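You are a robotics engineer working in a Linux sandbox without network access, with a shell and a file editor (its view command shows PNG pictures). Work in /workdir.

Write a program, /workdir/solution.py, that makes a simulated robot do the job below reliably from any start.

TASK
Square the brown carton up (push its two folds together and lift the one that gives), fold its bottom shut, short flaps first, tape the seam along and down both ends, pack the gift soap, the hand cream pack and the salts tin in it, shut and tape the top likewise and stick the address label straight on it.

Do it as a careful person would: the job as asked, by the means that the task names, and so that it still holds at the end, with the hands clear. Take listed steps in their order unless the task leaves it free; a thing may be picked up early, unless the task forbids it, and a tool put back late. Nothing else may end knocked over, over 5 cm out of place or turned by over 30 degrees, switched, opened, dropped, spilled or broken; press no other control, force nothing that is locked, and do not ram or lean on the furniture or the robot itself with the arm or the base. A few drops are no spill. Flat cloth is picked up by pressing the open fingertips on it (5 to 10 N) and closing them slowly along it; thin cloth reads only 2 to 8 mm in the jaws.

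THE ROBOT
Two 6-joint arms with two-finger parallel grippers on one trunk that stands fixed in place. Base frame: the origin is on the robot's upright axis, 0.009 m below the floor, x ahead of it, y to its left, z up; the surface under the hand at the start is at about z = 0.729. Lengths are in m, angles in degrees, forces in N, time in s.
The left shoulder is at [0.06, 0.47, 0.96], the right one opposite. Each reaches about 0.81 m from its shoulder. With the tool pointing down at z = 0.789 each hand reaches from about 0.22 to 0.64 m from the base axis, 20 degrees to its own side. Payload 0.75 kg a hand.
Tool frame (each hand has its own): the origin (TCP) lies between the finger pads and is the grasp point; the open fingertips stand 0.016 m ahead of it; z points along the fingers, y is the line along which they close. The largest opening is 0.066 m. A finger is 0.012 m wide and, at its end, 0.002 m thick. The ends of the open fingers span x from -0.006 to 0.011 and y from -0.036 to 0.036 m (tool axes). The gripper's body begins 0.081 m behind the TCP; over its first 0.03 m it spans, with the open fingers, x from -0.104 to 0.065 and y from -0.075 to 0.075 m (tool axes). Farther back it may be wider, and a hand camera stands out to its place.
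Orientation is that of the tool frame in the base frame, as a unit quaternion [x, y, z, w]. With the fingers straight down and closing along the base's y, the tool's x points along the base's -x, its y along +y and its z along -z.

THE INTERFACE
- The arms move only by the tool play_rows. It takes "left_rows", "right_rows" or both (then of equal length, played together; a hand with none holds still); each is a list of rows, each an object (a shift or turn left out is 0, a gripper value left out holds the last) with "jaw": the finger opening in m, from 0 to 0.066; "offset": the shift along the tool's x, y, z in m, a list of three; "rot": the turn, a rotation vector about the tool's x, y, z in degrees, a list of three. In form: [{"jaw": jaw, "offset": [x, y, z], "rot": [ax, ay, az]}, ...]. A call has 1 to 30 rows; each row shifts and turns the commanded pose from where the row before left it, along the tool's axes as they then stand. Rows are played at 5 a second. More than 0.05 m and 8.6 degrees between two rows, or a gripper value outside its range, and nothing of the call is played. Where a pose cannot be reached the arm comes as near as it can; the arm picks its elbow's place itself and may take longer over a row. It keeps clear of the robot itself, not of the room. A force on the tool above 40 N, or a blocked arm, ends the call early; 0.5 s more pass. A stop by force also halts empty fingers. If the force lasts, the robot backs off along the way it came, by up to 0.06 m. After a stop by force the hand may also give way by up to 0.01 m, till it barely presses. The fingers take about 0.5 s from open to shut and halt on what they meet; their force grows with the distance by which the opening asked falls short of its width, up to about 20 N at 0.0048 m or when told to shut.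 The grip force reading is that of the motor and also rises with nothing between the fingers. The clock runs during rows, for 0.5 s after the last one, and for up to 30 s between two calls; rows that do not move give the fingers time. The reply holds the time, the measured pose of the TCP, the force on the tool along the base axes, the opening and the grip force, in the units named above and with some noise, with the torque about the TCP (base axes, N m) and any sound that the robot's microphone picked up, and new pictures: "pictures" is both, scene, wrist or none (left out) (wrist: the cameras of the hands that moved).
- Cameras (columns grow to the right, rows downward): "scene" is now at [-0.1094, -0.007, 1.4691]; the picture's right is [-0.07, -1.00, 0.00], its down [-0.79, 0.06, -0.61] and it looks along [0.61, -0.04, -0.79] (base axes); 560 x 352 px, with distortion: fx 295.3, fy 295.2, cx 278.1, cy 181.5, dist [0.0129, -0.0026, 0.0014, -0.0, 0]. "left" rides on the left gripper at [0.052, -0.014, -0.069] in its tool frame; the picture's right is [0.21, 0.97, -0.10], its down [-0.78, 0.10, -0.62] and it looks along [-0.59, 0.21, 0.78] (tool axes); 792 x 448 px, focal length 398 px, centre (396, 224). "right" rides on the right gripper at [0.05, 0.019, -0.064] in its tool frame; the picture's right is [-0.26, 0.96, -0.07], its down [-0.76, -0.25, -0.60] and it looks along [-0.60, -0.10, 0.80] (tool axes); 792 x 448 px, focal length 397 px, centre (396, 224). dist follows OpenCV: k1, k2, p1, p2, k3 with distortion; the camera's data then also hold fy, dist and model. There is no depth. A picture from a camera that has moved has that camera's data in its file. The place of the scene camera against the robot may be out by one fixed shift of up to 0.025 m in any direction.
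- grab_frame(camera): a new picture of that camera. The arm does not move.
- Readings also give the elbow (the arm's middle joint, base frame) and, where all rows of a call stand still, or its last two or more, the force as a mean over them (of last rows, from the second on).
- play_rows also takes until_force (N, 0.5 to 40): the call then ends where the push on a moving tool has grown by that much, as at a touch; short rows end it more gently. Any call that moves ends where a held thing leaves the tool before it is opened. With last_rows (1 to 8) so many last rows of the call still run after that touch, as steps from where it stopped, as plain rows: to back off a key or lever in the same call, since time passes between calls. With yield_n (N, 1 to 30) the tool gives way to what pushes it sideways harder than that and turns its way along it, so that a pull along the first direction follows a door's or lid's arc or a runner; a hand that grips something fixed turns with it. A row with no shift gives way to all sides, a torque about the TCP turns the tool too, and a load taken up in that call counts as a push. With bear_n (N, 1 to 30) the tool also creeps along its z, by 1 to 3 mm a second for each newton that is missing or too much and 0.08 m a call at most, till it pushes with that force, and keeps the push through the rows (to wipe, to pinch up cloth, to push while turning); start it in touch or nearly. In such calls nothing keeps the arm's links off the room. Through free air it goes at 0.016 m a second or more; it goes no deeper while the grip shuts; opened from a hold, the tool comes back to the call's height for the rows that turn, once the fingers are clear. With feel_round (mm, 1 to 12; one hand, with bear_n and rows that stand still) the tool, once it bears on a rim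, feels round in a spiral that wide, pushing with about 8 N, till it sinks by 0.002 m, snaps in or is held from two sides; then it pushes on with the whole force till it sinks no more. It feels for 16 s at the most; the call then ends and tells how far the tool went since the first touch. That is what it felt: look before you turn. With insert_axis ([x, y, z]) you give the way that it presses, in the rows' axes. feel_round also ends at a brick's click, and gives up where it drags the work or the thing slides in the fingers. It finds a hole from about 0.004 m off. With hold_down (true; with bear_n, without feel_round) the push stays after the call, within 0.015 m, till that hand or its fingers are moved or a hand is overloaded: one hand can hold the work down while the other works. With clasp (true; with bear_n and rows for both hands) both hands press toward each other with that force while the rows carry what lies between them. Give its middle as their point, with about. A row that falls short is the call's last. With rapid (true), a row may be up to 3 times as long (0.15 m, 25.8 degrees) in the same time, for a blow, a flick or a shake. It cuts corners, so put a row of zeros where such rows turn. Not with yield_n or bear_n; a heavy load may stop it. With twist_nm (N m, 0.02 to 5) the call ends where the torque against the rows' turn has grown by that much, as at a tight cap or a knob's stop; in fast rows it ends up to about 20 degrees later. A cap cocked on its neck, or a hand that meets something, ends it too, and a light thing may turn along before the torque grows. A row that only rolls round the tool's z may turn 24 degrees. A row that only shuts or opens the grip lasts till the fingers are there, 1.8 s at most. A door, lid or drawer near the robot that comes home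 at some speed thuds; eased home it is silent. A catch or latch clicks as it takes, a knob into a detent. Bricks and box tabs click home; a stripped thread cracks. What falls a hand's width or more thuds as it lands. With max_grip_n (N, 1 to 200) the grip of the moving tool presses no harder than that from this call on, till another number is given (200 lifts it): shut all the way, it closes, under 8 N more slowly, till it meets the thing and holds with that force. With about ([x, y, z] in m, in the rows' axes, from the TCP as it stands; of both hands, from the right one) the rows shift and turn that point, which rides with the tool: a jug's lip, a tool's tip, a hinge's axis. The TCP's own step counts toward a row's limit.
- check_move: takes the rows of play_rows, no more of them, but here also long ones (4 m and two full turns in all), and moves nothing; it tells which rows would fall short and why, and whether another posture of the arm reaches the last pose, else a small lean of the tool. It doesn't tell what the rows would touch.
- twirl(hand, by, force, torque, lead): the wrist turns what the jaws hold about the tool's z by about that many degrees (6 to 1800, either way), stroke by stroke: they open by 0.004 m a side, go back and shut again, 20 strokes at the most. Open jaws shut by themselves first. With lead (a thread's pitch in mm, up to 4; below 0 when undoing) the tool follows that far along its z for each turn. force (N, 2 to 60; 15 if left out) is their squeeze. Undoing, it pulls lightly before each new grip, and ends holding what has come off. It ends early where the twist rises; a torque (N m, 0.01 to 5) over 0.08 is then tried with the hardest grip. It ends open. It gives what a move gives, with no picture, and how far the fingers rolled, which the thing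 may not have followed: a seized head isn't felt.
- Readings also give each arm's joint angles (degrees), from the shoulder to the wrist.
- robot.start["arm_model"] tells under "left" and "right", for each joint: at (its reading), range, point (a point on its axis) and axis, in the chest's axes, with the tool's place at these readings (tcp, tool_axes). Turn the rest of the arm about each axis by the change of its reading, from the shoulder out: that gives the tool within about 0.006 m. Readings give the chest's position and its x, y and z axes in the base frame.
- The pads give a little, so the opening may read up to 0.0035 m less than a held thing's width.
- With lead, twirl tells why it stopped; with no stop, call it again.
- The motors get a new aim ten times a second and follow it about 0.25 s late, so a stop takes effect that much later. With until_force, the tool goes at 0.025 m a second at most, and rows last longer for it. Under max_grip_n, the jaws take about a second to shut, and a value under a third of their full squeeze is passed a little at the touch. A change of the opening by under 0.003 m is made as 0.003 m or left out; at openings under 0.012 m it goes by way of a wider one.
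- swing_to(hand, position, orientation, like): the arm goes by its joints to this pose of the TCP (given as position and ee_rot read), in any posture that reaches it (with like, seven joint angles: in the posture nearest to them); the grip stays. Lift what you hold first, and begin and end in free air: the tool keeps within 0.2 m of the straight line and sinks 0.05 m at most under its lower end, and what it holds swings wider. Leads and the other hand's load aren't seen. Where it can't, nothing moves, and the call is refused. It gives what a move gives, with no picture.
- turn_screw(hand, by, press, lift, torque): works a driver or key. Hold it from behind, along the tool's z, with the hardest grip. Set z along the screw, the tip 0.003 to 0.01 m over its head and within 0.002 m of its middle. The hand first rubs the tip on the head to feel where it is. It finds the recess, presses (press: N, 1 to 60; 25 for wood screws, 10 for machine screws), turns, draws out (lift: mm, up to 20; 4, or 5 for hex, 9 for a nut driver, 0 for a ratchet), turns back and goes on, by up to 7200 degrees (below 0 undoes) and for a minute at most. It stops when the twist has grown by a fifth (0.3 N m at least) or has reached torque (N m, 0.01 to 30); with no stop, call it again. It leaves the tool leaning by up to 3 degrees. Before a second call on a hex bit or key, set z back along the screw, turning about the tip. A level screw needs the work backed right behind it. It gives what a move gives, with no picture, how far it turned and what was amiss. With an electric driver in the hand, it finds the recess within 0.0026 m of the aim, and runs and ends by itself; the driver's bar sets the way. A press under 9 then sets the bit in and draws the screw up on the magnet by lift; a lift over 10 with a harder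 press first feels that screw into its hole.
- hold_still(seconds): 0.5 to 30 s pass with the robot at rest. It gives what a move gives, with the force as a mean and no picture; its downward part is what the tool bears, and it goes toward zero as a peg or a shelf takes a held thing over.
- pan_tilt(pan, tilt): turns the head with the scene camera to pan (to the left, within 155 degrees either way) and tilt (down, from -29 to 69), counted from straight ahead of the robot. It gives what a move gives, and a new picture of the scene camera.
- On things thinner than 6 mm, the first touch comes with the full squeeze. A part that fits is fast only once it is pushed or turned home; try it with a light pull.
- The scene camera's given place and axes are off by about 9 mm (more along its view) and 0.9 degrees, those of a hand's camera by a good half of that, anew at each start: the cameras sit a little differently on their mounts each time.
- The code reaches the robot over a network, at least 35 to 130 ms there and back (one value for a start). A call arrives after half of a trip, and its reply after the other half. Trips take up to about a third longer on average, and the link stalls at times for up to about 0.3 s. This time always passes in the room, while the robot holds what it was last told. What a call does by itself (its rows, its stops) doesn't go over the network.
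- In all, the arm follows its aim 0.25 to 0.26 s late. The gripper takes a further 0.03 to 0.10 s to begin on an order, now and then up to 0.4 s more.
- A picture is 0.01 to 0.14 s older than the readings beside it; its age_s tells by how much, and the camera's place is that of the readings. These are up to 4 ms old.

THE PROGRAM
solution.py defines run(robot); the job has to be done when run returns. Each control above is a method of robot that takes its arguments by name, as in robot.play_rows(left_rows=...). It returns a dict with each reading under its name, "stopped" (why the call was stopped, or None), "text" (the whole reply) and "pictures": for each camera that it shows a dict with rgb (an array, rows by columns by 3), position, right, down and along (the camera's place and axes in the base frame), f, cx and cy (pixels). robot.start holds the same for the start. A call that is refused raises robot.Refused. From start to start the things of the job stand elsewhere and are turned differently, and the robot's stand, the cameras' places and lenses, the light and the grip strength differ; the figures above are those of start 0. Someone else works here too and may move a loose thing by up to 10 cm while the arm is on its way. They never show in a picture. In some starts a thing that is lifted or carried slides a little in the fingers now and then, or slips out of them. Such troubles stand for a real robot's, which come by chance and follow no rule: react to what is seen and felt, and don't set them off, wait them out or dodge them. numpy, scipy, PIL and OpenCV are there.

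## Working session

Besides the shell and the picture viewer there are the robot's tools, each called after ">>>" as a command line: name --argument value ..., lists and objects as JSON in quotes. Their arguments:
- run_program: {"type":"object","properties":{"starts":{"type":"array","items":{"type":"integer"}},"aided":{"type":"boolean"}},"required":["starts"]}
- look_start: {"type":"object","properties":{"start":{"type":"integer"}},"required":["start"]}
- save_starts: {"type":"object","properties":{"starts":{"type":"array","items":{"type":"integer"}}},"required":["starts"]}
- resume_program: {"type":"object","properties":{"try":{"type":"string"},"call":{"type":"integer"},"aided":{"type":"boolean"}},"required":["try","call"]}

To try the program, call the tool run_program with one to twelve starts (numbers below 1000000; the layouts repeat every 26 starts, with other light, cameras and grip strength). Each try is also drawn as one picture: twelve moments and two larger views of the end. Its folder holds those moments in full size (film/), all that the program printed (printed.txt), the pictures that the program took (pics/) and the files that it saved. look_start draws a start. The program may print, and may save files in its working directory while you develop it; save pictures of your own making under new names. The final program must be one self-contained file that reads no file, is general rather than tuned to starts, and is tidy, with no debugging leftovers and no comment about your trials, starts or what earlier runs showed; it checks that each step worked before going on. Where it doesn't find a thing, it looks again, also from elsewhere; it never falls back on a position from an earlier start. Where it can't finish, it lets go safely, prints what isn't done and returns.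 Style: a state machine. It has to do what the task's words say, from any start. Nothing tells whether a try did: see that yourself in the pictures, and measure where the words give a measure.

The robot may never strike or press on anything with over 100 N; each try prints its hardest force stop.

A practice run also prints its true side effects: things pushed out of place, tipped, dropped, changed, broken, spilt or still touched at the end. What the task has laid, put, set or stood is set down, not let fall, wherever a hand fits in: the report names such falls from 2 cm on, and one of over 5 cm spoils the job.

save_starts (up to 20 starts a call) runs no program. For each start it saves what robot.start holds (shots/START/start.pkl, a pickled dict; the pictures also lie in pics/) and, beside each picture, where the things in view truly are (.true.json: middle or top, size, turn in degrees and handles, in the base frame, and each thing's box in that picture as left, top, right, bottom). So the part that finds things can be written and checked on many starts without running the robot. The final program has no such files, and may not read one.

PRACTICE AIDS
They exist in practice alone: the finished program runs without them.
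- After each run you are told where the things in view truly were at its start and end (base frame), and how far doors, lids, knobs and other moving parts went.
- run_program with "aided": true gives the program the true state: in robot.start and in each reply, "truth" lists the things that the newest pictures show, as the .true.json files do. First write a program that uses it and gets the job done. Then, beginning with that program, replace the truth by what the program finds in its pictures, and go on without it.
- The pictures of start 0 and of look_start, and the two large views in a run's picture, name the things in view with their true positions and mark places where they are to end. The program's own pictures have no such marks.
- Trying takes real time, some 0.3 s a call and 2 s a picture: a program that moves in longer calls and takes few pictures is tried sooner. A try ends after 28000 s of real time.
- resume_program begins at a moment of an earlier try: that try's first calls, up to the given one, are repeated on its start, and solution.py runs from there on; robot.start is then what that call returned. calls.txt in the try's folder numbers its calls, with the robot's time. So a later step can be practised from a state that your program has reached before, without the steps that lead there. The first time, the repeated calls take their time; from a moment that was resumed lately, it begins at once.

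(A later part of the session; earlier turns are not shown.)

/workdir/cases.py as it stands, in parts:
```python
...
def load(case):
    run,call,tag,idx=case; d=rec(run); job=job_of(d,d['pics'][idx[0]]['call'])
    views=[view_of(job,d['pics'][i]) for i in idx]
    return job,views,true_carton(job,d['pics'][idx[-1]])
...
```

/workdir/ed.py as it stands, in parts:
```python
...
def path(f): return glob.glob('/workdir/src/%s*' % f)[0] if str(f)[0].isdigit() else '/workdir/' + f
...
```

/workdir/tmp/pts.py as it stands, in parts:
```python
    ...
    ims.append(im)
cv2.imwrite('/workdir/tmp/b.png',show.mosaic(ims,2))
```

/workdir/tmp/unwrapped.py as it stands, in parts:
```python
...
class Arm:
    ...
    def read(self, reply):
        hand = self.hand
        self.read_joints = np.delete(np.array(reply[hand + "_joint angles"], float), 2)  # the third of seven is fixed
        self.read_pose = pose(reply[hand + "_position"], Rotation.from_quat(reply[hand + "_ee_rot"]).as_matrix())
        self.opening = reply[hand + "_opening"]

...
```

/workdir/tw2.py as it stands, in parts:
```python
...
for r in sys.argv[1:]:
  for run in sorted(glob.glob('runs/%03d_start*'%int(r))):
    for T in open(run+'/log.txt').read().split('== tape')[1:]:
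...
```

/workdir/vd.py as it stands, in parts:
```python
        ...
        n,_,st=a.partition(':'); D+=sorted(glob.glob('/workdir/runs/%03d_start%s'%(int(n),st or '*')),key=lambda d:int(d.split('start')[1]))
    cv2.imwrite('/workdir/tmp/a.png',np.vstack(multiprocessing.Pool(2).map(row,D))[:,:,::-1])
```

View /workdir/runs/094_start146/film.png

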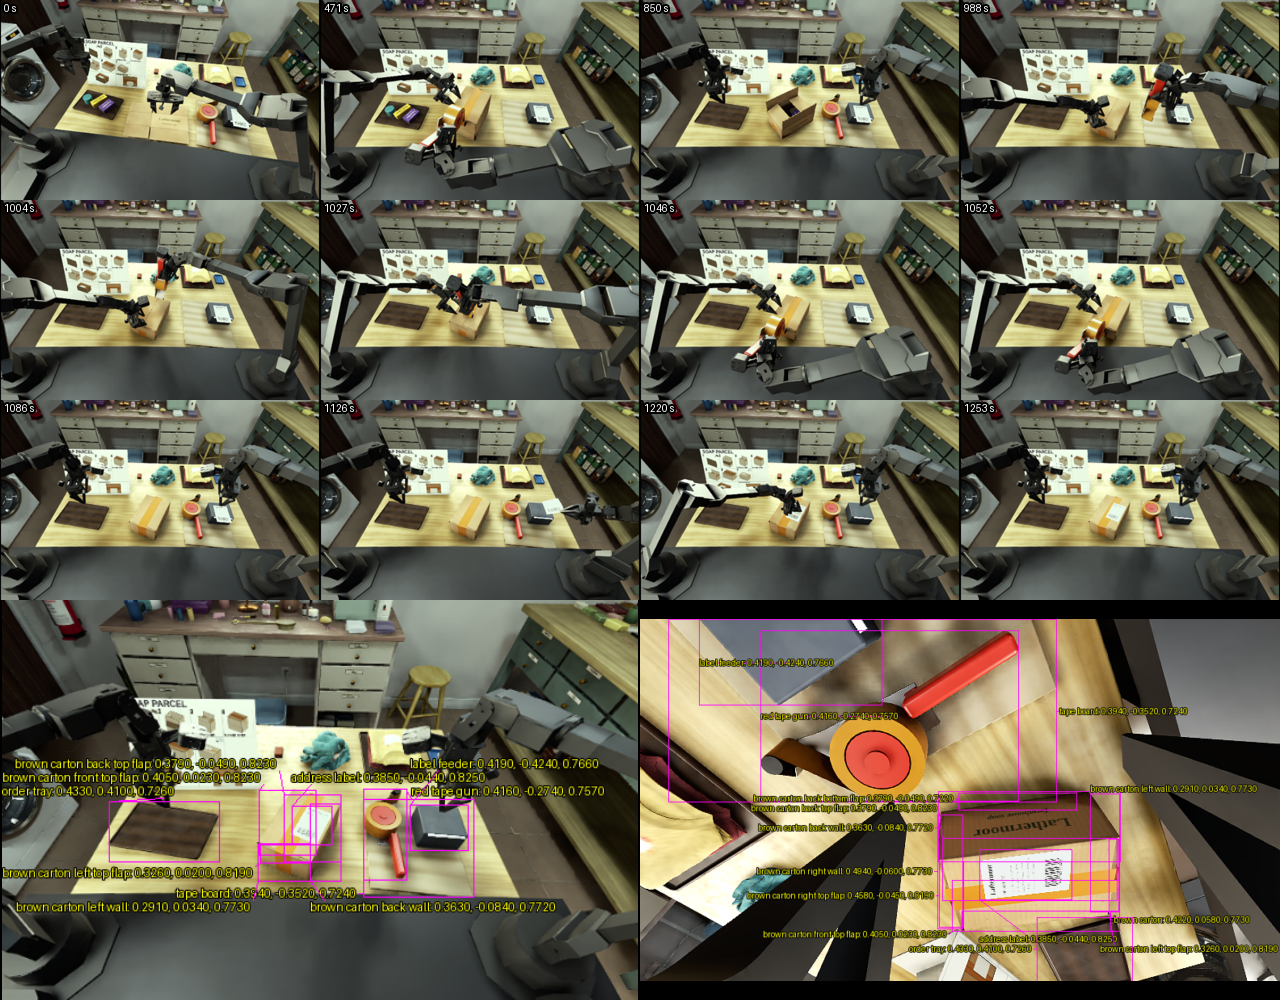

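```bash
cd /workdir && cat > fv.py <<'E'
"""fv.py RUN: montages from a --final run's pics: tmp/a.png (first half), tmp/b.png (second half)."""
import sys,glob,json,os,cv2,numpy as np
def cams(dn):
    out=[]
    for j in sorted(glob.glob(dn+'/pics/*.json')):
        d=json.load(open(j)); n,c=os.path.basename(j)[:-5].split('_'); d.update(n=int(n),cam=c,png=j[:-5]+'.png'); out.append(d)
    return sorted(out,key=lambda d:d['n'])
def aim(d,target,half,size=(220,200)):
    """virtual upright camera aimed at target"""
    im=cv2.imread(d['png']); p=np.array(d['position']); R=np.column_stack([d['right'],d['down'],d['along']])
    K=np.array([[d['f'],0,d['cx']],[0,d.get('fy',d['f']),d['cy']],[0,0,1]])
    z=np.array(target)-p; dist=np.linalg.norm(z); z/=dist
    x=np.cross(z,[0,0,1]) if z[2]>-0.97 else np.cross(z,[1,0,0]); x/=np.linalg.norm(x); y=np.cross(z,x)
    f=size[0]/2*dist/half; K2=np.array([[f,0,size[0]/2],[0,f,size[1]/2],[0,0,1]])
    return cv2.warpPerspective(im,K@R.T@np.column_stack([x,y,z])@np.linalg.inv(K2),size,flags=cv2.WARP_INVERSE_MAP|cv2.INTER_LINEAR)
rows=[]
for dn in sorted(glob.glob('runs/%03d_start*'%int(sys.argv[1]))):
    C=cams(dn); T=[0.39,-0.015,0.79]
    far=[i for i,d in enumerate(C) if d['cam']=='right' and i>24 and [c['cam'] for c in C[i-3:i]]==['scene','left','scene'] and d['n']-C[i-1]['n']<4 and d['position'][0]>0.48 and d['position'][2]<1.03]
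    goods=[i for i,d in enumerate(C) if d['cam']=='left' and i>24 and d['position'][1]<0.12 and d['position'][2]>1.08 and C[i+1]['n']>d['n']+1]
    tiles=[]
    bot=[i for i in far if goods and i<goods[0]][-1:]; top=[i for i in far if goods and i>goods[-1]][-1:]
    blank=np.zeros((200,220,3),np.uint8)
    for grp in (bot,None,top):
        if grp is None: tiles.append(aim(C[goods[-1]],[0.385,0,0.77],0.14) if goods else blank.copy())
        elif grp: tiles+=[aim(C[grp[0]-1],T,0.15),aim(C[grp[0]],T,0.15)]
        else: tiles+=[blank.copy(),blank.copy()]
    tiles.append(aim([d for d in C if d['cam']=='right'][-1],T,0.15))
    row=np.hstack(tiles); cv2.putText(row,dn.split('start')[1]+' %d'%len(far),(2,16),0,.6,(0,255,0),2); rows.append(row)
    print(dn,len(far),len(goods),open(dn+'/printed.txt').read().replace('\n','; ')[:300])
cv2.imwrite('tmp/a.png',np.vstack(rows[:6]))
if rows[6:]: cv2.imwrite('tmp/b.png',np.vstack(rows[6:]))
E
./py fv.py 94
```

```text
runs/094_start140 2 1 
runs/094_start141 2 1 
runs/094_start142 2 1 
runs/094_start143 2 1 
runs/094_start144 2 1 
runs/094_start145 2 1 
runs/094_start146 2 1 take_gun: right hand out of reach, approached as far as the arm can; take_gun: the tape gun has slid to the fingertips; 
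runs/094_start147 2 1 
runs/094_start148 2 1 
runs/094_start149 2 1 
runs/094_start150 2 1 
runs/094_start151 2 1 
```

View /workdir/tmp/a.png

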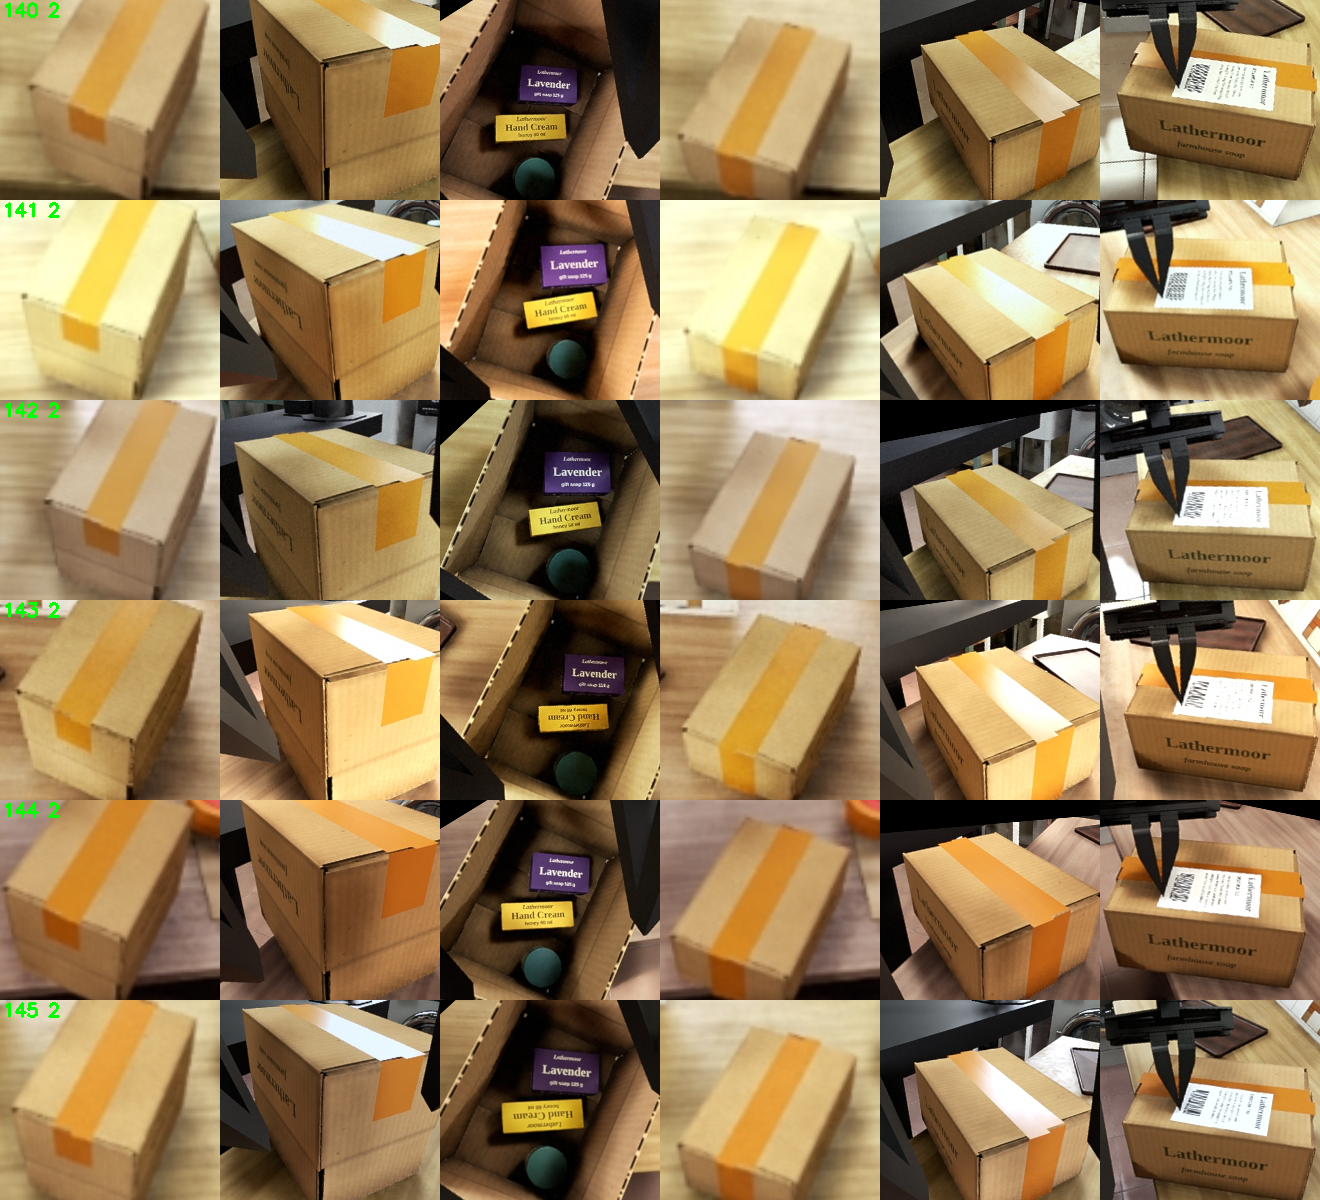

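View /workdir/tmp/b.png

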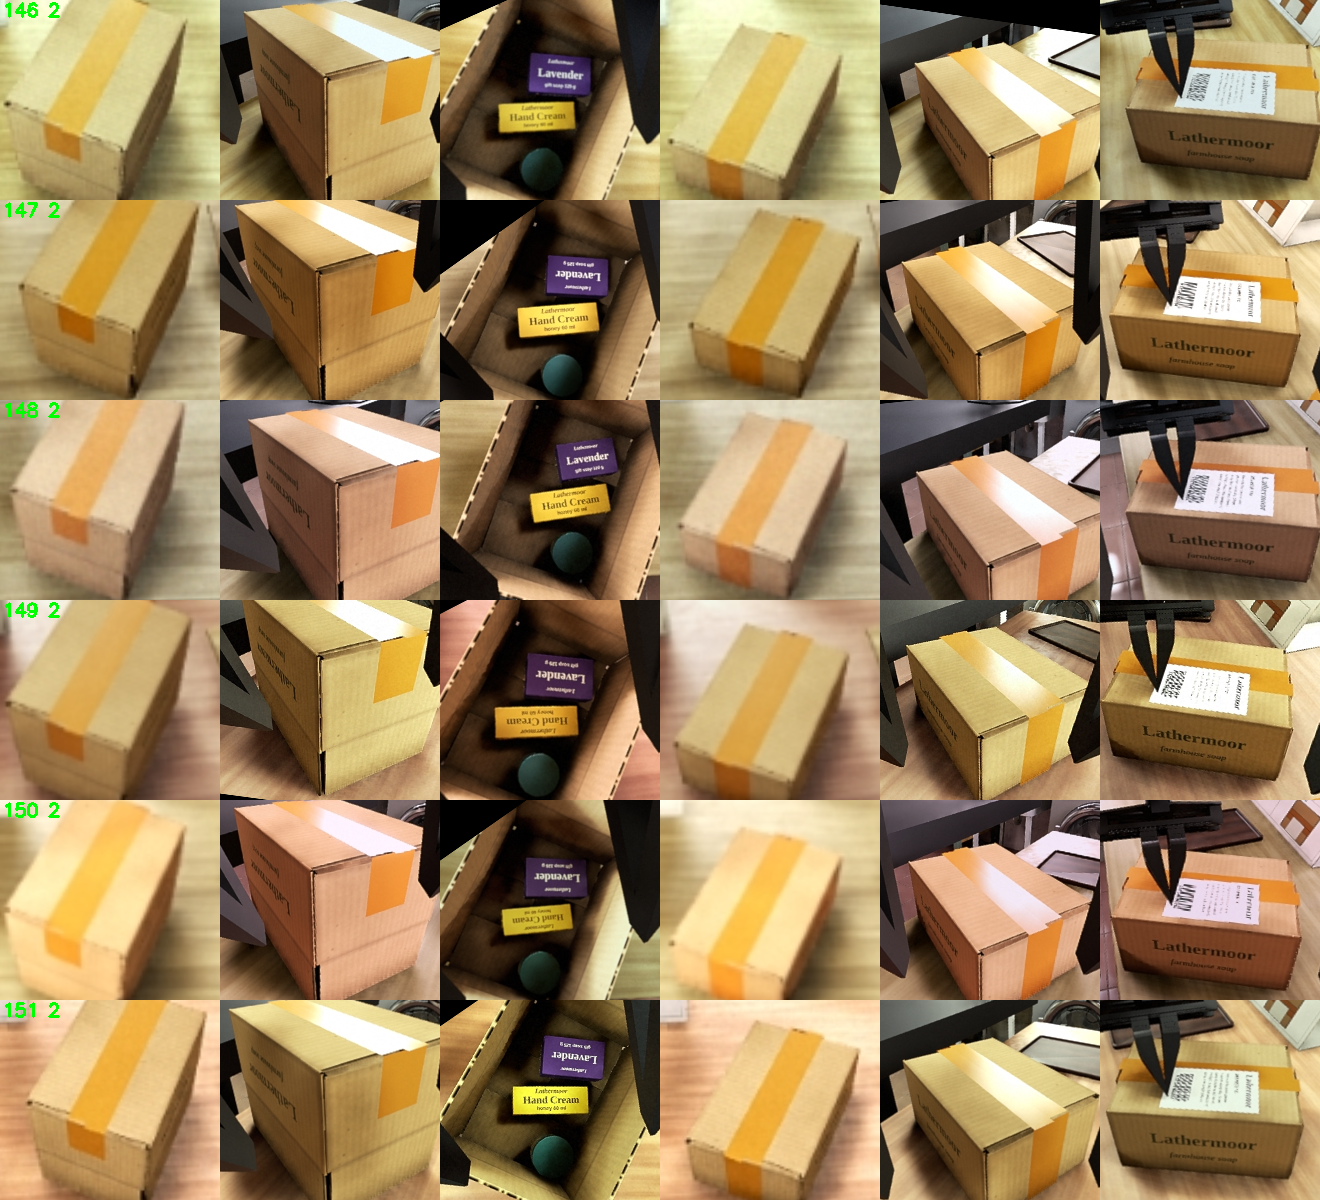

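>>> run_program --starts '[152,153,154,155,156,157,158,159,160,161,162,163]'

```text
start 152: the program ran to its end; ended at 1196 s after 757 calls; force stops 0; side effects: none; picture: runs/095_start152/film.png
truly, at the start (base frame, m): brown carton middle [0.456, 0.044, 0.714], turned -83.0 degrees; gift soap middle [0.354, 0.282, 0.734], turned -12.0 degrees; brown carton inside top [0.412, 0.039, 0.791], turned -83.0 degrees; hand cream pack middle [0.42, 0.352, 0.734], turned 159.0 degrees; salts tin middle [0.426, 0.411, 0.741], turned -12.0 degrees; address label middle [0.484, -0.452, 0.796], turned -85.0 degrees; brown carton back bottom flap middle [0.387, -0.116, 0.723], turned to 0.0 degrees (shut 90.0, open 0.0); brown carton back wall middle [0.476, -0.104, 0.723], turned to 178.0 degrees (shut 90.0, open 0.0); brown carton front bottom flap middle [0.368, 0.033, 0.714], turned to 0.0 degrees (shut 90.0, open 0.0); brown carton left bottom flap middle [0.367, 0.068, 0.721], turned to 0.0 degrees (shut 90.0, open 0.0); brown carton left wall middle [0.452, 0.079, 0.721], turned to 2.0 degrees (shut 90.0, open 0.0); brown carton back top flap middle [0.564, -0.093, 0.723], turned to 0.0 degrees (shut 90.0, open 0.0); red tape gun middle [0.465, -0.308, 0.749], turned 5.0 degrees; order tray middle [0.41, 0.34, 0.718], turned -27.0 degrees; brown carton front top flap middle [0.544, 0.056, 0.714], turned to 0.0 degrees (shut 90.0, open 0.0); brown carton left top flap middle [0.536, 0.09, 0.721], turned to 0.0 degrees (shut 90.0, open 0.0)
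truly, at the end (base frame, m): brown carton middle [0.419, 0.053, 0.765], turned -26.0 degrees; address label middle [0.382, -0.048, 0.817], turned -116.0 degrees; brown carton back top flap middle [0.374, -0.053, 0.815], turned to 90.2 degrees (shut 90.0, open 0.0); red tape gun middle [0.461, -0.311, 0.749], turned 6.0 degrees; brown carton back wall middle [0.357, -0.088, 0.765], turned to 92.1 degrees (shut 90.0, open 0.0); order tray middle [0.41, 0.34, 0.718], turned -27.0 degrees; brown carton left top flap middle [0.322, 0.016, 0.812], turned to 89.9 degrees (shut 90.0, open 0.0); brown carton front top flap middle [0.402, 0.018, 0.815], turned to 90.2 degrees (shut 90.0, open 0.0); brown carton right top flap middle [0.454, -0.051, 0.812], turned to 89.9 degrees (shut 90.0, open 0.0); tape board middle [0.473, -0.383, 0.716], turned -85.0 degrees; brown carton left wall middle [0.287, 0.031, 0.765], turned to 87.9 degrees (shut 90.0, open 0.0); label feeder middle [0.51, -0.45, 0.758], turned -85.0 degrees; brown carton right wall middle [0.489, -0.066, 0.765], turned to 87.9 degrees (shut 90.0, open 0.0); carton leaflet middle [0.68, 0.347, 0.845], turned -87.0 degrees
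truly, parts that move: brown carton back bottom flap turns from 90 (shut) to 0 (open) degrees: 0 at the start, -5.4 to 90.3 on the way, 90 at the end; brown carton back wall turns from 90 (shut) to 0 (open) degrees: 178 at the start, 45 to 178 on the way, 92.1 at the end; brown carton front bottom flap turns from 90 (shut) to 0 (open) degrees: 0 at the start, 0 to 90.4 on the way, 90 at the end; brown carton left bottom flap turns from 90 (shut) to 0 (open) degrees: 0 at the start, 0 to 145.2 on the way, 89.8 at the end; brown carton left wall turns from 90 (shut) to 0 (open) degrees: 2 at the start, 2 to 135 on the way, 87.9 at the end; brown carton back top flap turns from 90 (shut) to 0 (open) degrees: 0 at the start, -2.9 to 90.3 on the way, 90.2 at the end; brown carton front top flap turns from 90 (shut) to 0 (open) degrees: 0 at the start, 0 to 90.3 on the way, 90.2 at the end; brown carton left top flap turns from 90 (shut) to 0 (open) degrees: 0 at the start, 0 to 124.9 on the way, 89.9 at the end

start 153: the program ran to its end; ended at 1191 s after 785 calls; force stops 0; side effects: none; picture: runs/095_start153/film.png
truly, at the start (base frame, m): brown carton middle [0.406, 0.01, 0.716], turned -101.0 degrees; gift soap middle [0.476, 0.282, 0.736], turned 121.0 degrees; brown carton inside top [0.362, 0.019, 0.793], turned -101.0 degrees; hand cream pack middle [0.399, 0.272, 0.737], turned -55.0 degrees; salts tin middle [0.318, 0.258, 0.74], turned -94.0 degrees; address label middle [0.353, -0.46, 0.798], turned -99.0 degrees; brown carton back wall middle [0.377, -0.137, 0.725], turned to 178.0 degrees (shut 90.0, open 0.0); brown carton back top flap middle [0.465, -0.154, 0.725], turned to 0.0 degrees (shut 90.0, open 0.0); brown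 carton back bottom flap middle [0.29, -0.12, 0.725], turned to 0.0 degrees (shut 90.0, open 0.0); red tape gun middle [0.368, -0.315, 0.751], turned -9.0 degrees; brown carton front top flap middle [0.493, -0.007, 0.716], turned to 0.0 degrees (shut 90.0, open 0.0); brown carton left wall middle [0.413, 0.045, 0.723], turned to 2.0 degrees (shut 90.0, open 0.0); brown carton front bottom flap middle [0.319, 0.027, 0.716], turned to 0.0 degrees (shut 90.0, open 0.0); brown carton left top flap middle [0.496, 0.029, 0.723], turned to 0.0 degrees (shut 90.0, open 0.0); brown carton left bottom flap middle [0.33, 0.061, 0.723], turned to 0.0 degrees (shut 90.0, open 0.0); order tray middle [0.401, 0.272, 0.72], turned 83.0 degrees
truly, at the end (base frame, m): brown carton middle [0.42, 0.059, 0.767], turned -24.0 degrees; address label middle [0.382, -0.047, 0.819], turned -113.0 degrees; red tape gun middle [0.37, -0.315, 0.751], turned -9.0 degrees; brown carton back top flap middle [0.378, -0.048, 0.817], turned to 90.2 degrees (shut 90.0, open 0.0); tape board middle [0.359, -0.39, 0.718], turned -99.0 degrees; label feeder middle [0.379, -0.464, 0.76], turned -99.0 degrees; order tray middle [0.401, 0.272, 0.72], turned 83.0 degrees; brown carton back wall middle [0.362, -0.083, 0.767], turned to 92.6 degrees (shut 90.0, open 0.0); brown carton left top flap middle [0.324, 0.02, 0.814], turned to 89.9 degrees (shut 90.0, open 0.0); brown carton front top flap middle [0.404, 0.025, 0.817], turned to 90.2 degrees (shut 90.0, open 0.0); brown carton right top flap middle [0.457, -0.044, 0.814], turned to 89.9 degrees (shut 90.0, open 0.0); brown carton left wall middle [0.289, 0.034, 0.767], turned to 87.4 degrees (shut 90.0, open 0.0); brown carton right wall middle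 [0.493, -0.058, 0.767], turned to 87.4 degrees (shut 90.0, open 0.0); brown carton back bottom flap middle [0.378, -0.048, 0.716], turned to 90.0 degrees (shut 90.0, open 0.0)
truly, parts that move: brown carton back wall turns from 90 (shut) to 0 (open) degrees: 178 at the start, 45 to 178 on the way, 92.6 at the end; brown carton back top flap turns from 90 (shut) to 0 (open) degrees: 0 at the start, -1.8 to 90.3 on the way, 90.2 at the end; brown carton back bottom flap turns from 90 (shut) to 0 (open) degrees: 0 at the start, -5.9 to 90.3 on the way, 90 at the end; brown carton front top flap turns from 90 (shut) to 0 (open) degrees: 0 at the start, -0.4 to 90.3 on the way, 90.2 at the end; brown carton left wall turns from 90 (shut) to 0 (open) degrees: 2 at the start, 2 to 135 on the way, 87.4 at the end; brown carton front bottom flap turns from 90 (shut) to 0 (open) degrees: 0 at the start, 0 to 90.3 on the way, 90 at the end; brown carton left top flap turns from 90 (shut) to 0 (open) degrees: 0 at the start, 0 to 124.9 on the way, 89.9 at the end; brown carton left bottom flap turns from 90 (shut) to 0 (open) degrees: 0 at the start, 0 to 145.3 on the way, 89.8 at the end

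start 154: the program ran to its end; ended at 1154 s after 757 calls; force stops 0; side effects: none; picture: runs/095_start154/film.png
truly, at the start (base frame, m): brown carton middle [0.5, 0.024, 0.722], turned -103.0 degrees; gift soap middle [0.386, 0.313, 0.741], turned 54.0 degrees; brown carton inside top [0.456, 0.034, 0.799], turned -103.0 degrees; hand cream pack middle [0.46, 0.309, 0.742], turned 59.0 degrees; salts tin middle [0.522, 0.254, 0.748], turned 169.0 degrees; address label middle [0.449, -0.477, 0.803], turned -96.0 degrees; brown carton back bottom flap middle [0.38, -0.102, 0.731], turned to 0.0 degrees (shut 90.0, open 0.0); brown carton back wall middle [0.466, -0.122, 0.731], turned to 178.0 degrees (shut 90.0, open 0.0); brown carton front bottom flap middle [0.413, 0.044, 0.722], turned to 0.0 degrees (shut 90.0, open 0.0); brown carton left bottom flap middle [0.425, 0.078, 0.728], turned to 0.0 degrees (shut 90.0, open 0.0); brown carton back top flap middle [0.553, -0.141, 0.731], turned to 0.0 degrees (shut 90.0, open 0.0); red tape gun middle [0.458, -0.332, 0.757], turned -6.0 degrees; brown carton left wall middle [0.508, 0.059, 0.728], turned to 2.0 degrees (shut 90.0, open 0.0); order tray middle [0.468, 0.293, 0.726], turned -106.0 degrees; brown carton front top flap middle [0.586, 0.005, 0.722], turned to 0.0 degrees (shut 90.0, open 0.0); brown carton left top flap middle [0.59, 0.04, 0.728], turned to 0.0 degrees (shut 90.0, open 0.0)
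truly, at the end (base frame, m): brown carton middle [0.423, 0.055, 0.773], turned -25.0 degrees; address label middle [0.384, -0.046, 0.825], turned -115.0 degrees; red tape gun middle [0.457, -0.327, 0.757], turned -1.0 degrees; brown carton left top flap middle [0.327, 0.016, 0.819], turned to 89.9 degrees (shut 90.0, open 0.0); brown carton back top flap middle [0.38, -0.053, 0.823], turned to 90.2 degrees (shut 90.0, open 0.0); brown carton front top flap middle [0.407, 0.02, 0.823], turned to 90.2 degrees (shut 90.0, open 0.0); brown carton back wall middle [0.364, -0.087, 0.772], turned to 92.6 degrees (shut 90.0, open 0.0); order tray middle [0.468, 0.293, 0.726], turned -106.0 degrees; brown carton left wall middle [0.292, 0.031, 0.773], turned to 87.4 degrees (shut 90.0, open 0.0); tape board middle [0.451, -0.407, 0.724], turned -96.0 degrees; brown carton right top flap middle [0.459, -0.049, 0.819], turned to 89.9 degrees (shut 90.0, open 0.0); label feeder middle [0.475, -0.48, 0.766], turned -96.0 degrees; brown carton right wall middle [0.495, -0.064, 0.773], turned to 87.4 degrees (shut 90.0, open 0.0)
truly, parts that move: brown carton back bottom flap turns from 90 (shut) to 0 (open) degrees: 0 at the start, -2.5 to 90.3 on the way, 90 at the end; brown carton back wall turns from 90 (shut) to 0 (open) degrees: 178 at the start, 45 to 178 on the way, 92.6 at the end; brown carton front bottom flap turns from 90 (shut) to 0 (open) degrees: 0 at the start, 0 to 90.3 on the way, 90 at the end; brown carton left bottom flap turns from 90 (shut) to 0 (open) degrees: 0 at the start, 0 to 143.3 on the way, 89.8 at the end; brown carton back top flap turns from 90 (shut) to 0 (open) degrees: 0 at the start, -2.3 to 90.3 on the way, 90.2 at the end; brown carton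 left wall turns from 90 (shut) to 0 (open) degrees: 2 at the start, 2 to 135 on the way, 87.4 at the end; brown carton front top flap turns from 90 (shut) to 0 (open) degrees: 0 at the start, -0.1 to 90.3 on the way, 90.2 at the end; brown carton left top flap turns from 90 (shut) to 0 (open) degrees: 0 at the start, 0 to 126.9 on the way, 89.9 at the end

start 155: the program ran to its end; ended at 1097 s after 742 calls; force stops 0; side effects: none; picture: runs/095_start155/film.png
truly, at the start (base frame, m): brown carton middle [0.417, 0.064, 0.724], turned -91.0 degrees; gift soap middle [0.394, 0.291, 0.744], turned 26.0 degrees; brown carton inside top [0.372, 0.065, 0.801], turned -91.0 degrees; hand cream pack middle [0.47, 0.323, 0.744], turned -69.0 degrees; salts tin middle [0.526, 0.349, 0.748], turned 30.0 degrees; address label middle [0.435, -0.448, 0.805], turned -97.0 degrees; brown carton back bottom flap middle [0.326, -0.084, 0.733], turned to 0.0 degrees (shut 90.0, open 0.0); brown carton back wall middle [0.415, -0.086, 0.733], turned to 178.0 degrees (shut 90.0, open 0.0); brown carton front bottom flap middle [0.328, 0.066, 0.724], turned to 0.0 degrees (shut 90.0, open 0.0); brown carton left bottom flap middle [0.333, 0.101, 0.73], turned to 0.0 degrees (shut 90.0, open 0.0); order tray middle [0.468, 0.322, 0.728], turned -72.0 degrees; brown carton left wall middle [0.418, 0.099, 0.73], turned to 2.0 degrees (shut 90.0, open 0.0); brown carton left top flap middle [0.502, 0.098, 0.73], turned to 0.0 degrees (shut 90.0, open 0.0); brown carton back top flap middle [0.504, -0.087, 0.733], turned to 0.0 degrees (shut 90.0, open 0.0); brown carton front top flap middle [0.506, 0.063, 0.724], turned to 0.0 degrees (shut 90.0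, open 0.0); red tape gun middle [0.446, -0.303, 0.759], turned -7.0 degrees
truly, at the end (base frame, m): brown carton middle [0.414, 0.061, 0.775], turned -24.0 degrees; address label middle [0.38, -0.037, 0.827], turned -115.0 degrees; brown carton left top flap middle [0.319, 0.021, 0.821], turned to 89.9 degrees (shut 90.0, open 0.0); brown carton front top flap middle [0.399, 0.026, 0.825], turned to 90.2 degrees (shut 90.0, open 0.0); red tape gun middle [0.449, -0.302, 0.759], turned -3.0 degrees; brown carton back top flap middle [0.373, -0.047, 0.825], turned to 90.2 degrees (shut 90.0, open 0.0); brown carton left wall middle [0.284, 0.036, 0.775], turned to 87.4 degrees (shut 90.0, open 0.0); order tray middle [0.465, 0.322, 0.728], turned -72.0 degrees; label feeder middle [0.461, -0.451, 0.768], turned -97.0 degrees; brown carton back wall middle [0.357, -0.082, 0.774], turned to 92.6 degrees (shut 90.0, open 0.0); tape board middle [0.438, -0.377, 0.726], turned -97.0 degrees; brown carton right top flap middle [0.452, -0.042, 0.821], turned to 89.9 degrees (shut 90.0, open 0.0); brown carton right wall middle [0.488, -0.057, 0.775], turned to 87.4 degrees (shut 90.0, open 0.0)
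truly, parts that move: brown carton back bottom flap turns from 90 (shut) to 0 (open) degrees: 0 at the start, -4.1 to 90.3 on the way, 90 at the end; brown carton back wall turns from 90 (shut) to 0 (open) degrees: 178 at the start, 45 to 178 on the way, 92.6 at the end; brown carton front bottom flap turns from 90 (shut) to 0 (open) degrees: 0 at the start, 0 to 90.3 on the way, 90 at the end; brown carton left bottom flap turns from 90 (shut) to 0 (open) degrees: 0 at the start, 0 to 145 on the way, 89.8 at the end; brown carton left wall turns from 90 (shut) to 0 (open) degrees: 2 at the start, 2 to 135 on the way, 87.4 at the end; brown carton left top flap turns from 90 (shut) to 0 (open) degrees: 0 at the start, 0 to 128.7 on the way, 89.9 at the end; brown carton back top flap turns from 90 (shut) to 0 (open) degrees: 0 at the start, -1 to 90.3 on the way, 90.2 at the end; brown carton front top flap turns from 90 (shut) to 0 (open) degrees: 0 at the start, -0.4 to 90.3 on the way, 90.2 at the end

start 156: the program ran to its end; ended at 1168 s after 775 calls; force stops 0; side effects: none; picture: runs/095_start156/film.png
truly, at the start (base frame, m): brown carton middle [0.458, 0.033, 0.73], turned -91.0 degrees; gift soap middle [0.401, 0.359, 0.749], turned 91.0 degrees; brown carton inside top [0.413, 0.034, 0.807], turned -91.0 degrees; hand cream pack middle [0.465, 0.311, 0.751], turned 53.0 degrees; salts tin middle [0.511, 0.267, 0.757], turned 169.0 degrees; address label middle [0.424, -0.449, 0.812], turned -96.0 degrees; brown carton back bottom flap middle [0.367, -0.115, 0.74], turned to 0.0 degrees (shut 90.0, open 0.0); brown carton front bottom flap middle [0.369, 0.035, 0.73], turned to 0.0 degrees (shut 90.0, open 0.0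); brown carton back wall middle [0.456, -0.117, 0.74], turned to 178.0 degrees (shut 90.0, open 0.0); brown carton left bottom flap middle [0.374, 0.07, 0.737], turned to 0.0 degrees (shut 90.0, open 0.0); brown carton left wall middle [0.459, 0.068, 0.737], turned to 2.0 degrees (shut 90.0, open 0.0); brown carton back top flap middle [0.544, -0.118, 0.74], turned to 0.0 degrees (shut 90.0, open 0.0); order tray middle [0.467, 0.329, 0.735], turned -131.0 degrees; brown carton front top flap middle [0.547, 0.032, 0.73], turned to 0.0 degrees (shut 90.0, open 0.0); brown carton left top flap middle [0.544, 0.067, 0.737], turned to 0.0 degrees (shut 90.0, open 0.0); red tape gun middle [0.432, -0.304, 0.766], turned -6.0 degrees
truly, at the end (base frame, m): brown carton middle [0.423, 0.061, 0.781], turned -24.0 degrees; address label middle [0.39, -0.043, 0.834], turned -113.0 degrees; red tape gun middle [0.437, -0.298, 0.766], turned -2.0 degrees; brown carton left top flap middle [0.328, 0.022, 0.828], turned to 89.9 degrees (shut 90.0, open 0.0); brown carton back top flap middle [0.382, -0.046, 0.832], turned to 90.2 degrees (shut 90.0, open 0.0); brown carton front top flap middle [0.408, 0.027, 0.832], turned to 90.2 degrees (shut 90.0, open 0.0); brown carton back wall middle [0.366, -0.081, 0.781], turned to 92.4 degrees (shut 90.0, open 0.0); tape board middle [0.426, -0.379, 0.733], turned -96.0 degrees; label feeder middle [0.45, -0.452, 0.774], turned -96.0 degrees; brown carton left wall middle [0.292, 0.036, 0.781], turned to 87.6 degrees (shut 90.0, open 0.0); order tray middle [0.467, 0.329, 0.735], turned -131.0 degrees; brown carton right top flap middle [0.461, -0.041, 0.828], turned to 89.9 degrees (shut 90.0, open 0.0); brown carton right wall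 middle [0.497, -0.056, 0.781], turned to 87.6 degrees (shut 90.0, open 0.0); brown carton back bottom flap middle [0.382, -0.046, 0.73], turned to 90.0 degrees (shut 90.0, open 0.0)
truly, parts that move: brown carton back bottom flap turns from 90 (shut) to 0 (open) degrees: 0 at the start, -7.8 to 90.3 on the way, 90 at the end; brown carton front bottom flap turns from 90 (shut) to 0 (open) degrees: 0 at the start, 0 to 90.3 on the way, 90 at the end; brown carton back wall turns from 90 (shut) to 0 (open) degrees: 178 at the start, 45 to 178 on the way, 92.4 at the end; brown carton left bottom flap turns from 90 (shut) to 0 (open) degrees: 0 at the start, 0 to 143.1 on the way, 89.8 at the end; brown carton left wall turns from 90 (shut) to 0 (open) degrees: 2 at the start, 2 to 135 on the way, 87.6 at the end; brown carton back top flap turns from 90 (shut) to 0 (open) degrees: 0 at the start, -3.2 to 90.3 on the way, 90.2 at the end; brown carton front top flap turns from 90 (shut) to 0 (open) degrees: 0 at the start, -0.3 to 90.3 on the way, 90.2 at the end; brown carton left top flap turns from 90 (shut) to 0 (open) degrees: 0 at the start, 0 to 125.2 on the way, 89.9 at the end

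start 157: the program ran to its end; ended at 1129 s after 746 calls; force stops 0; side effects: none; picture: runs/095_start157/film.png
truly, at the start (base frame, m): brown carton middle [0.419, 0.038, 0.722], turned -95.0 degrees; gift soap middle [0.273, 0.364, 0.741], turned 58.0 degrees; brown carton inside top [0.375, 0.042, 0.799], turned -95.0 degrees; hand cream pack middle [0.344, 0.342, 0.744], turned -108.0 degrees; salts tin middle [0.418, 0.321, 0.748], turned 140.0 degrees; address label middle [0.447, -0.451, 0.804], turned -88.0 degrees; order tray middle [0.355, 0.344, 0.726], turned -114.0 degrees; brown carton back bottom flap middle [0.319, -0.104, 0.731], turned to 0.0 degrees (shut 90.0, open 0.0); brown carton front bottom flap middle [0.331, 0.045, 0.722], turned to 0.0 degrees (shut 90.0, open 0.0); brown carton left bottom flap middle [0.338, 0.08, 0.729], turned to 0.0 degrees (shut 90.0, open 0.0); brown carton left wall middle [0.422, 0.073, 0.729], turned to 2.0 degrees (shut 90.0, open 0.0); brown carton back wall middle [0.407, -0.111, 0.731], turned to 178.0 degrees (shut 90.0, open 0.0); brown carton left top flap middle [0.507, 0.066, 0.729], turned to 0.0 degrees (shut 90.0, open 0.0); carton leaflet middle [0.697, 0.323, 0.853], turned -83.0 degrees; brown carton back top flap middle [0.496, -0.118, 0.731], turned to 0.0 degrees (shut 90.0, open 0.0); brown carton front top flap middle [0.508, 0.031, 0.722], turned to 0.0 degrees (shut 90.0, open 0.0)
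truly, at the end (base frame, m): brown carton middle [0.424, 0.058, 0.773], turned -26.0 degrees; address label middle [0.388, -0.043, 0.825], turned -115.0 degrees; red tape gun middle [0.435, -0.302, 0.757], turned 9.0 degrees; order tray middle [0.355, 0.344, 0.726], turned -114.0 degrees; brown carton back top flap middle [0.38, -0.049, 0.823], turned to 90.2 degrees (shut 90.0, open 0.0); brown carton left top flap middle [0.328, 0.02, 0.82], turned to 89.9 degrees (shut 90.0, open 0.0); brown carton back wall middle [0.364, -0.084, 0.773], turned to 92.6 degrees (shut 90.0, open 0.0); brown carton front top flap middle [0.408, 0.023, 0.823], turned to 90.2 degrees (shut 90.0, open 0.0); tape board middle [0.44, -0.381, 0.724], turned -88.0 degrees; label feeder middle [0.473, -0.45, 0.766], turned -88.0 degrees; brown carton left wall middle [0.293, 0.035, 0.773], turned to 87.4 degrees (shut 90.0, open 0.0); brown carton right top flap middle [0.46, -0.046, 0.82], turned to 89.9 degrees (shut 90.0, open 0.0); brown carton right wall middle [0.495, -0.062, 0.773], turned to 87.4 degrees (shut 90.0, open 0.0); brown carton back bottom flap middle [0.38, -0.049, 0.722], turned to 90.0 degrees (shut 90.0, open 0.0); carton leaflet middle [0.697, 0.323, 0.853], turned -83.0 degrees
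truly, parts that move: brown carton back bottom flap turns from 90 (shut) to 0 (open) degrees: 0 at the start, -6.2 to 90.4 on the way, 90 at the end; brown carton front bottom flap turns from 90 (shut) to 0 (open) degrees: 0 at the start, 0 to 90.3 on the way, 90 at the end; brown carton left bottom flap turns from 90 (shut) to 0 (open) degrees: 0 at the start, 0 to 145.6 on the way, 89.8 at the end; brown carton left wall turns from 90 (shut) to 0 (open) degrees: 2 at the start, 2 to 135 on the way, 87.4 at the end; brown carton back wall turns from 90 (shut) to 0 (open) degrees: 178 at the start, 45 to 178 on the way, 92.6 at the end; brown carton left top flap turns from 90 (shut) to 0 (open) degrees: 0 at the start, 0 to 126.8 on the way, 89.9 at the end; brown carton back top flap turns from 90 (shut) to 0 (open) degrees: 0 at the start, -3.4 to 90.3 on the way, 90.2 at the end; brown carton front top flap turns from 90 (shut) to 0 (open) degrees: 0 at the start, 0 to 90.3 on the way, 90.2 at the end

start 158: the program ran to its end; ended at 1188 s after 755 calls; force stops 0; side effects: none; picture: runs/095_start158/film.png
truly, at the start (base frame, m): brown carton middle [0.437, 0.075, 0.727], turned -108.0 degrees; gift soap middle [0.531, 0.278, 0.745], turned 168.0 degrees; brown carton inside top [0.395, 0.089, 0.803], turned -108.0 degrees; hand cream pack middle [0.46, 0.292, 0.745], turned -97.0 degrees; salts tin middle [0.393, 0.302, 0.751], turned -108.0 degrees; address label middle [0.436, -0.504, 0.808], turned -89.0 degrees; brown carton back wall middle [0.391, -0.067, 0.736], turned to 178.0 degrees (shut 90.0, open 0.0); brown carton back bottom flap middle [0.306, -0.04, 0.736], turned to 0.0 degrees (shut 90.0, open 0.0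); brown carton left bottom flap middle [0.368, 0.135, 0.733], turned to 0.0 degrees (shut 90.0, open 0.0); brown carton back top flap middle [0.475, -0.095, 0.736], turned to 0.0 degrees (shut 90.0, open 0.0); brown carton front bottom flap middle [0.353, 0.103, 0.727], turned to 0.0 degrees (shut 90.0, open 0.0); brown carton left wall middle [0.448, 0.109, 0.733], turned to 2.0 degrees (shut 90.0, open 0.0); order tray middle [0.457, 0.289, 0.731], turned 81.0 degrees; brown carton left top flap middle [0.529, 0.082, 0.733], turned to 0.0 degrees (shut 90.0, open 0.0); brown carton front top flap middle [0.522, 0.048, 0.727], turned to 0.0 degrees (shut 90.0, open 0.0); red tape gun middle [0.428, -0.358, 0.762], turned 1.0 degrees
truly, at the end (base frame, m): brown carton middle [0.424, 0.058, 0.777], turned -26.0 degrees; address label middle [0.386, -0.043, 0.83], turned -115.0 degrees; red tape gun middle [0.426, -0.36, 0.762], turned 3.0 degrees; brown carton back top flap middle [0.379, -0.049, 0.828], turned to 90.2 degrees (shut 90.0, open 0.0); brown carton left top flap middle [0.328, 0.021, 0.824], turned to 89.9 degrees (shut 90.0, open 0.0); brown carton back wall middle [0.363, -0.083, 0.777], turned to 92.6 degrees (shut 90.0, open 0.0); brown carton front top flap middle [0.407, 0.024, 0.828], turned to 90.2 degrees (shut 90.0, open 0.0); order tray middle [0.457, 0.289, 0.731], turned 82.0 degrees; brown carton left wall middle [0.293, 0.037, 0.777], turned to 87.4 degrees (shut 90.0, open 0.0); brown carton right top flap middle [0.459, -0.046, 0.824], turned to 89.9 degrees (shut 90.0, open 0.0); tape board middle [0.43, -0.434, 0.729], turned -89.0 degrees; label feeder middle [0.462, -0.503, 0.77], turned -89.0 degrees; brown carton right wall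 middle [0.494, -0.062, 0.777], turned to 87.4 degrees (shut 90.0, open 0.0)
truly, parts that move: brown carton back wall turns from 90 (shut) to 0 (open) degrees: 178 at the start, 45 to 178 on the way, 92.6 at the end; brown carton back bottom flap turns from 90 (shut) to 0 (open) degrees: 0 at the start, -5.1 to 90.3 on the way, 90 at the end; brown carton left bottom flap turns from 90 (shut) to 0 (open) degrees: 0 at the start, 0 to 145.7 on the way, 89.8 at the end; brown carton back top flap turns from 90 (shut) to 0 (open) degrees: 0 at the start, -2.7 to 90.3 on the way, 90.2 at the end; brown carton front bottom flap turns from 90 (shut) to 0 (open) degrees: 0 at the start, 0 to 90.3 on the way, 90 at the end; brown carton left wall turns from 90 (shut) to 0 (open) degrees: 2 at the start, 2 to 135 on the way, 87.4 at the end; brown carton left top flap turns from 90 (shut) to 0 (open) degrees: 0 at the start, 0 to 127.1 on the way, 89.9 at the end; brown carton front top flap turns from 90 (shut) to 0 (open) degrees: 0 at the start, -0.8 to 90.3 on the way, 90.2 at the end

start 159: the program ran to its end; ended at 1167 s after 759 calls; force stops 0; side effects: none; picture: runs/095_start159/film.png
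truly, at the start (base frame, m): brown carton middle [0.4, 0.085, 0.726], turned -79.0 degrees; gift soap middle [0.499, 0.449, 0.744], turned -167.0 degrees; brown carton inside top [0.357, 0.077, 0.803], turned -79.0 degrees; hand cream pack middle [0.502, 0.371, 0.746], turned -11.0 degrees; salts tin middle [0.494, 0.311, 0.751], turned 159.0 degrees; address label middle [0.438, -0.412, 0.808], turned -84.0 degrees; order tray middle [0.502, 0.373, 0.73], turned 172.0 degrees; carton leaflet middle [0.711, 0.366, 0.857], turned -90.0 degrees; brown carton back bottom flap middle [0.341, -0.079, 0.735], turned to 0.0 degrees (shut 90.0, open 0.0); brown carton front bottom flap middle [0.313, 0.068, 0.726], turned to 0.0 degrees (shut 90.0, open 0.0); brown carton left bottom flap middle [0.31, 0.104, 0.733], turned to 0.0 degrees (shut 90.0, open 0.0); brown carton left top flap middle [0.477, 0.136, 0.733], turned to 0.0 degrees (shut 90.0, open 0.0); brown carton back wall middle [0.429, -0.062, 0.735], turned to 178.0 degrees (shut 90.0, open 0.0); brown carton left wall middle [0.394, 0.12, 0.733], turned to 2.0 degrees (shut 90.0, open 0.0); brown carton front top flap middle [0.488, 0.102, 0.726], turned to 0.0 degrees (shut 90.0, open 0.0); brown carton back top flap middle [0.516, -0.045, 0.735], turned to 0.0 degrees (shut 90.0, open 0.0)
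truly, at the end (base frame, m): brown carton middle [0.423, 0.054, 0.777], turned -26.0 degrees; address label middle [0.386, -0.047, 0.829], turned -116.0 degrees; red tape gun middle [0.42, -0.268, 0.761], turned 10.0 degrees; label feeder middle [0.464, -0.409, 0.77], turned -84.0 degrees; brown carton left top flap middle [0.327, 0.017, 0.824], turned to 89.9 degrees (shut 90.0, open 0.0); tape board middle [0.426, -0.343, 0.728], turned -84.0 degrees; brown carton back top flap middle [0.378, -0.053, 0.827], turned to 90.2 degrees (shut 90.0, open 0.0); brown carton front top flap middle [0.406, 0.02, 0.827], turned to 90.2 degrees (shut 90.0, open 0.0); brown carton back wall middle [0.361, -0.087, 0.777], turned to 92.6 degrees (shut 90.0, open 0.0); brown carton left wall middle [0.292, 0.033, 0.777], turned to 87.4 degrees (shut 90.0, open 0.0); brown carton right top flap middle [0.458, -0.05, 0.824], turned to 89.9 degrees (shut 90.0, open 0.0); order tray middle [0.502, 0.373, 0.73], turned 172.0 degrees; brown carton right wall middle [0.492, -0.066, 0.777], turned to 87.4 degrees (shut 90.0, open 0.0); brown carton back bottom flap middle [0.378, -0.053, 0.726], turned to 90.0 degrees (shut 90.0, open 0.0)
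truly, parts that move: brown carton back bottom flap turns from 90 (shut) to 0 (open) degrees: 0 at the start, -5.3 to 90.4 on the way, 90 at the end; brown carton front bottom flap turns from 90 (shut) to 0 (open) degrees: 0 at the start, 0 to 90.3 on the way, 90 at the end; brown carton left bottom flap turns from 90 (shut) to 0 (open) degrees: 0 at the start, 0 to 144.5 on the way, 89.8 at the end; brown carton left top flap turns from 90 (shut) to 0 (open) degrees: 0 at the start, 0 to 127.8 on the way, 89.9 at the end; brown carton back wall turns from 90 (shut) to 0 (open) degrees: 178 at the start, 46.1 to 178 on the way, 92.6 at the end; brown carton left wall turns from 90 (shut) to 0 (open) degrees: 2 at the start, 2 to 133.9 on the way, 87.4 at the end; brown carton front top flap turns from 90 (shut) to 0 (open) degrees: 0 at the start, 0 to 90.3 on the way, 90.2 at the end; brown carton back top flap turns from 90 (shut) to 0 (open) degrees: 0 at the start, -1.7 to 90.3 on the way, 90.2 at the end

start 160: the program ran to its end; ended at 1151 s after 767 calls; force stops 0; side effects: none; picture: runs/095_start160/film.png
truly, at the start (base frame, m): brown carton middle [0.431, 0.143, 0.718], turned -101.0 degrees; gift soap middle [0.48, 0.373, 0.737], turned -151.0 degrees; brown carton inside top [0.387, 0.151, 0.795], turned -101.0 degrees; hand cream pack middle [0.434, 0.428, 0.739], turned -137.0 degrees; salts tin middle [0.391, 0.481, 0.744], turned -116.0 degrees; address label middle [0.482, -0.368, 0.8], turned -93.0 degrees; brown carton back bottom flap middle [0.316, 0.012, 0.728], turned to 0.0 degrees (shut 90.0, open 0.0); brown carton back wall middle [0.404, -0.004, 0.728], turned to 178.0 degrees (shut 90.0, open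 0.0); brown carton back top flap middle [0.491, -0.021, 0.728], turned to 0.0 degrees (shut 90.0, open 0.0); brown carton front bottom flap middle [0.344, 0.16, 0.718], turned to 0.0 degrees (shut 90.0, open 0.0); brown carton left bottom flap middle [0.354, 0.193, 0.725], turned to 0.0 degrees (shut 90.0, open 0.0); brown carton left wall middle [0.438, 0.178, 0.725], turned to 2.0 degrees (shut 90.0, open 0.0); brown carton front top flap middle [0.519, 0.127, 0.718], turned to 0.0 degrees (shut 90.0, open 0.0); brown carton left top flap middle [0.521, 0.162, 0.725], turned to 0.0 degrees (shut 90.0, open 0.0); order tray middle [0.44, 0.438, 0.723], turned 38.0 degrees; red tape gun middle [0.482, -0.222, 0.754], turned -3.0 degrees
truly, at the end (base frame, m): brown carton middle [0.422, 0.077, 0.769], turned -25.0 degrees; address label middle [0.387, -0.023, 0.822], turned -114.0 degrees; brown carton left top flap middle [0.326, 0.038, 0.816], turned to 89.9 degrees (shut 90.0, open 0.0); brown carton back top flap middle [0.38, -0.03, 0.82], turned to 90.2 degrees (shut 90.0, open 0.0); brown carton front top flap middle [0.406, 0.042, 0.82], turned to 90.2 degrees (shut 90.0, open 0.0); brown carton back wall middle [0.364, -0.065, 0.769], turned to 92.6 degrees (shut 90.0, open 0.0); red tape gun middle [0.48, -0.22, 0.754], turned 0.0 degrees; label feeder middle [0.508, -0.369, 0.762], turned -93.0 degrees; brown carton left wall middle [0.291, 0.052, 0.769], turned to 87.4 degrees (shut 90.0, open 0.0); tape board middle [0.48, -0.298, 0.721], turned -93.0 degrees; brown carton right top flap middle [0.459, -0.026, 0.816], turned to 89.9 degrees (shut 90.0, open 0.0); order tray middle [0.44, 0.438, 0.723], turned 38.0 degrees; brown carton right wall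 middle [0.495, -0.041, 0.769], turned to 87.4 degrees (shut 90.0, open 0.0); brown carton back bottom flap middle [0.38, -0.03, 0.718], turned to 90.0 degrees (shut 90.0, open 0.0)
truly, parts that move: brown carton back bottom flap turns from 90 (shut) to 0 (open) degrees: 0 at the start, -5.3 to 90.4 on the way, 90 at the end; brown carton back wall turns from 90 (shut) to 0 (open) degrees: 178 at the start, 45 to 178 on the way, 92.6 at the end; brown carton back top flap turns from 90 (shut) to 0 (open) degrees: 0 at the start, -1.5 to 90.3 on the way, 90.2 at the end; brown carton front bottom flap turns from 90 (shut) to 0 (open) degrees: 0 at the start, 0 to 90.3 on the way, 90 at the end; brown carton left bottom flap turns from 90 (shut) to 0 (open) degrees: 0 at the start, 0 to 145.2 on the way, 89.8 at the end; brown carton left wall turns from 90 (shut) to 0 (open) degrees: 2 at the start, 2 to 135 on the way, 87.4 at the end; brown carton front top flap turns from 90 (shut) to 0 (open) degrees: 0 at the start, -0.2 to 90.3 on the way, 90.2 at the end; brown carton left top flap turns from 90 (shut) to 0 (open) degrees: 0 at the start, 0 to 128.1 on the way, 89.9 at the end

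start 161: the program ran to its end; ended at 1156 s after 757 calls; force stops 0; side effects: none; picture: runs/095_start161/film.png
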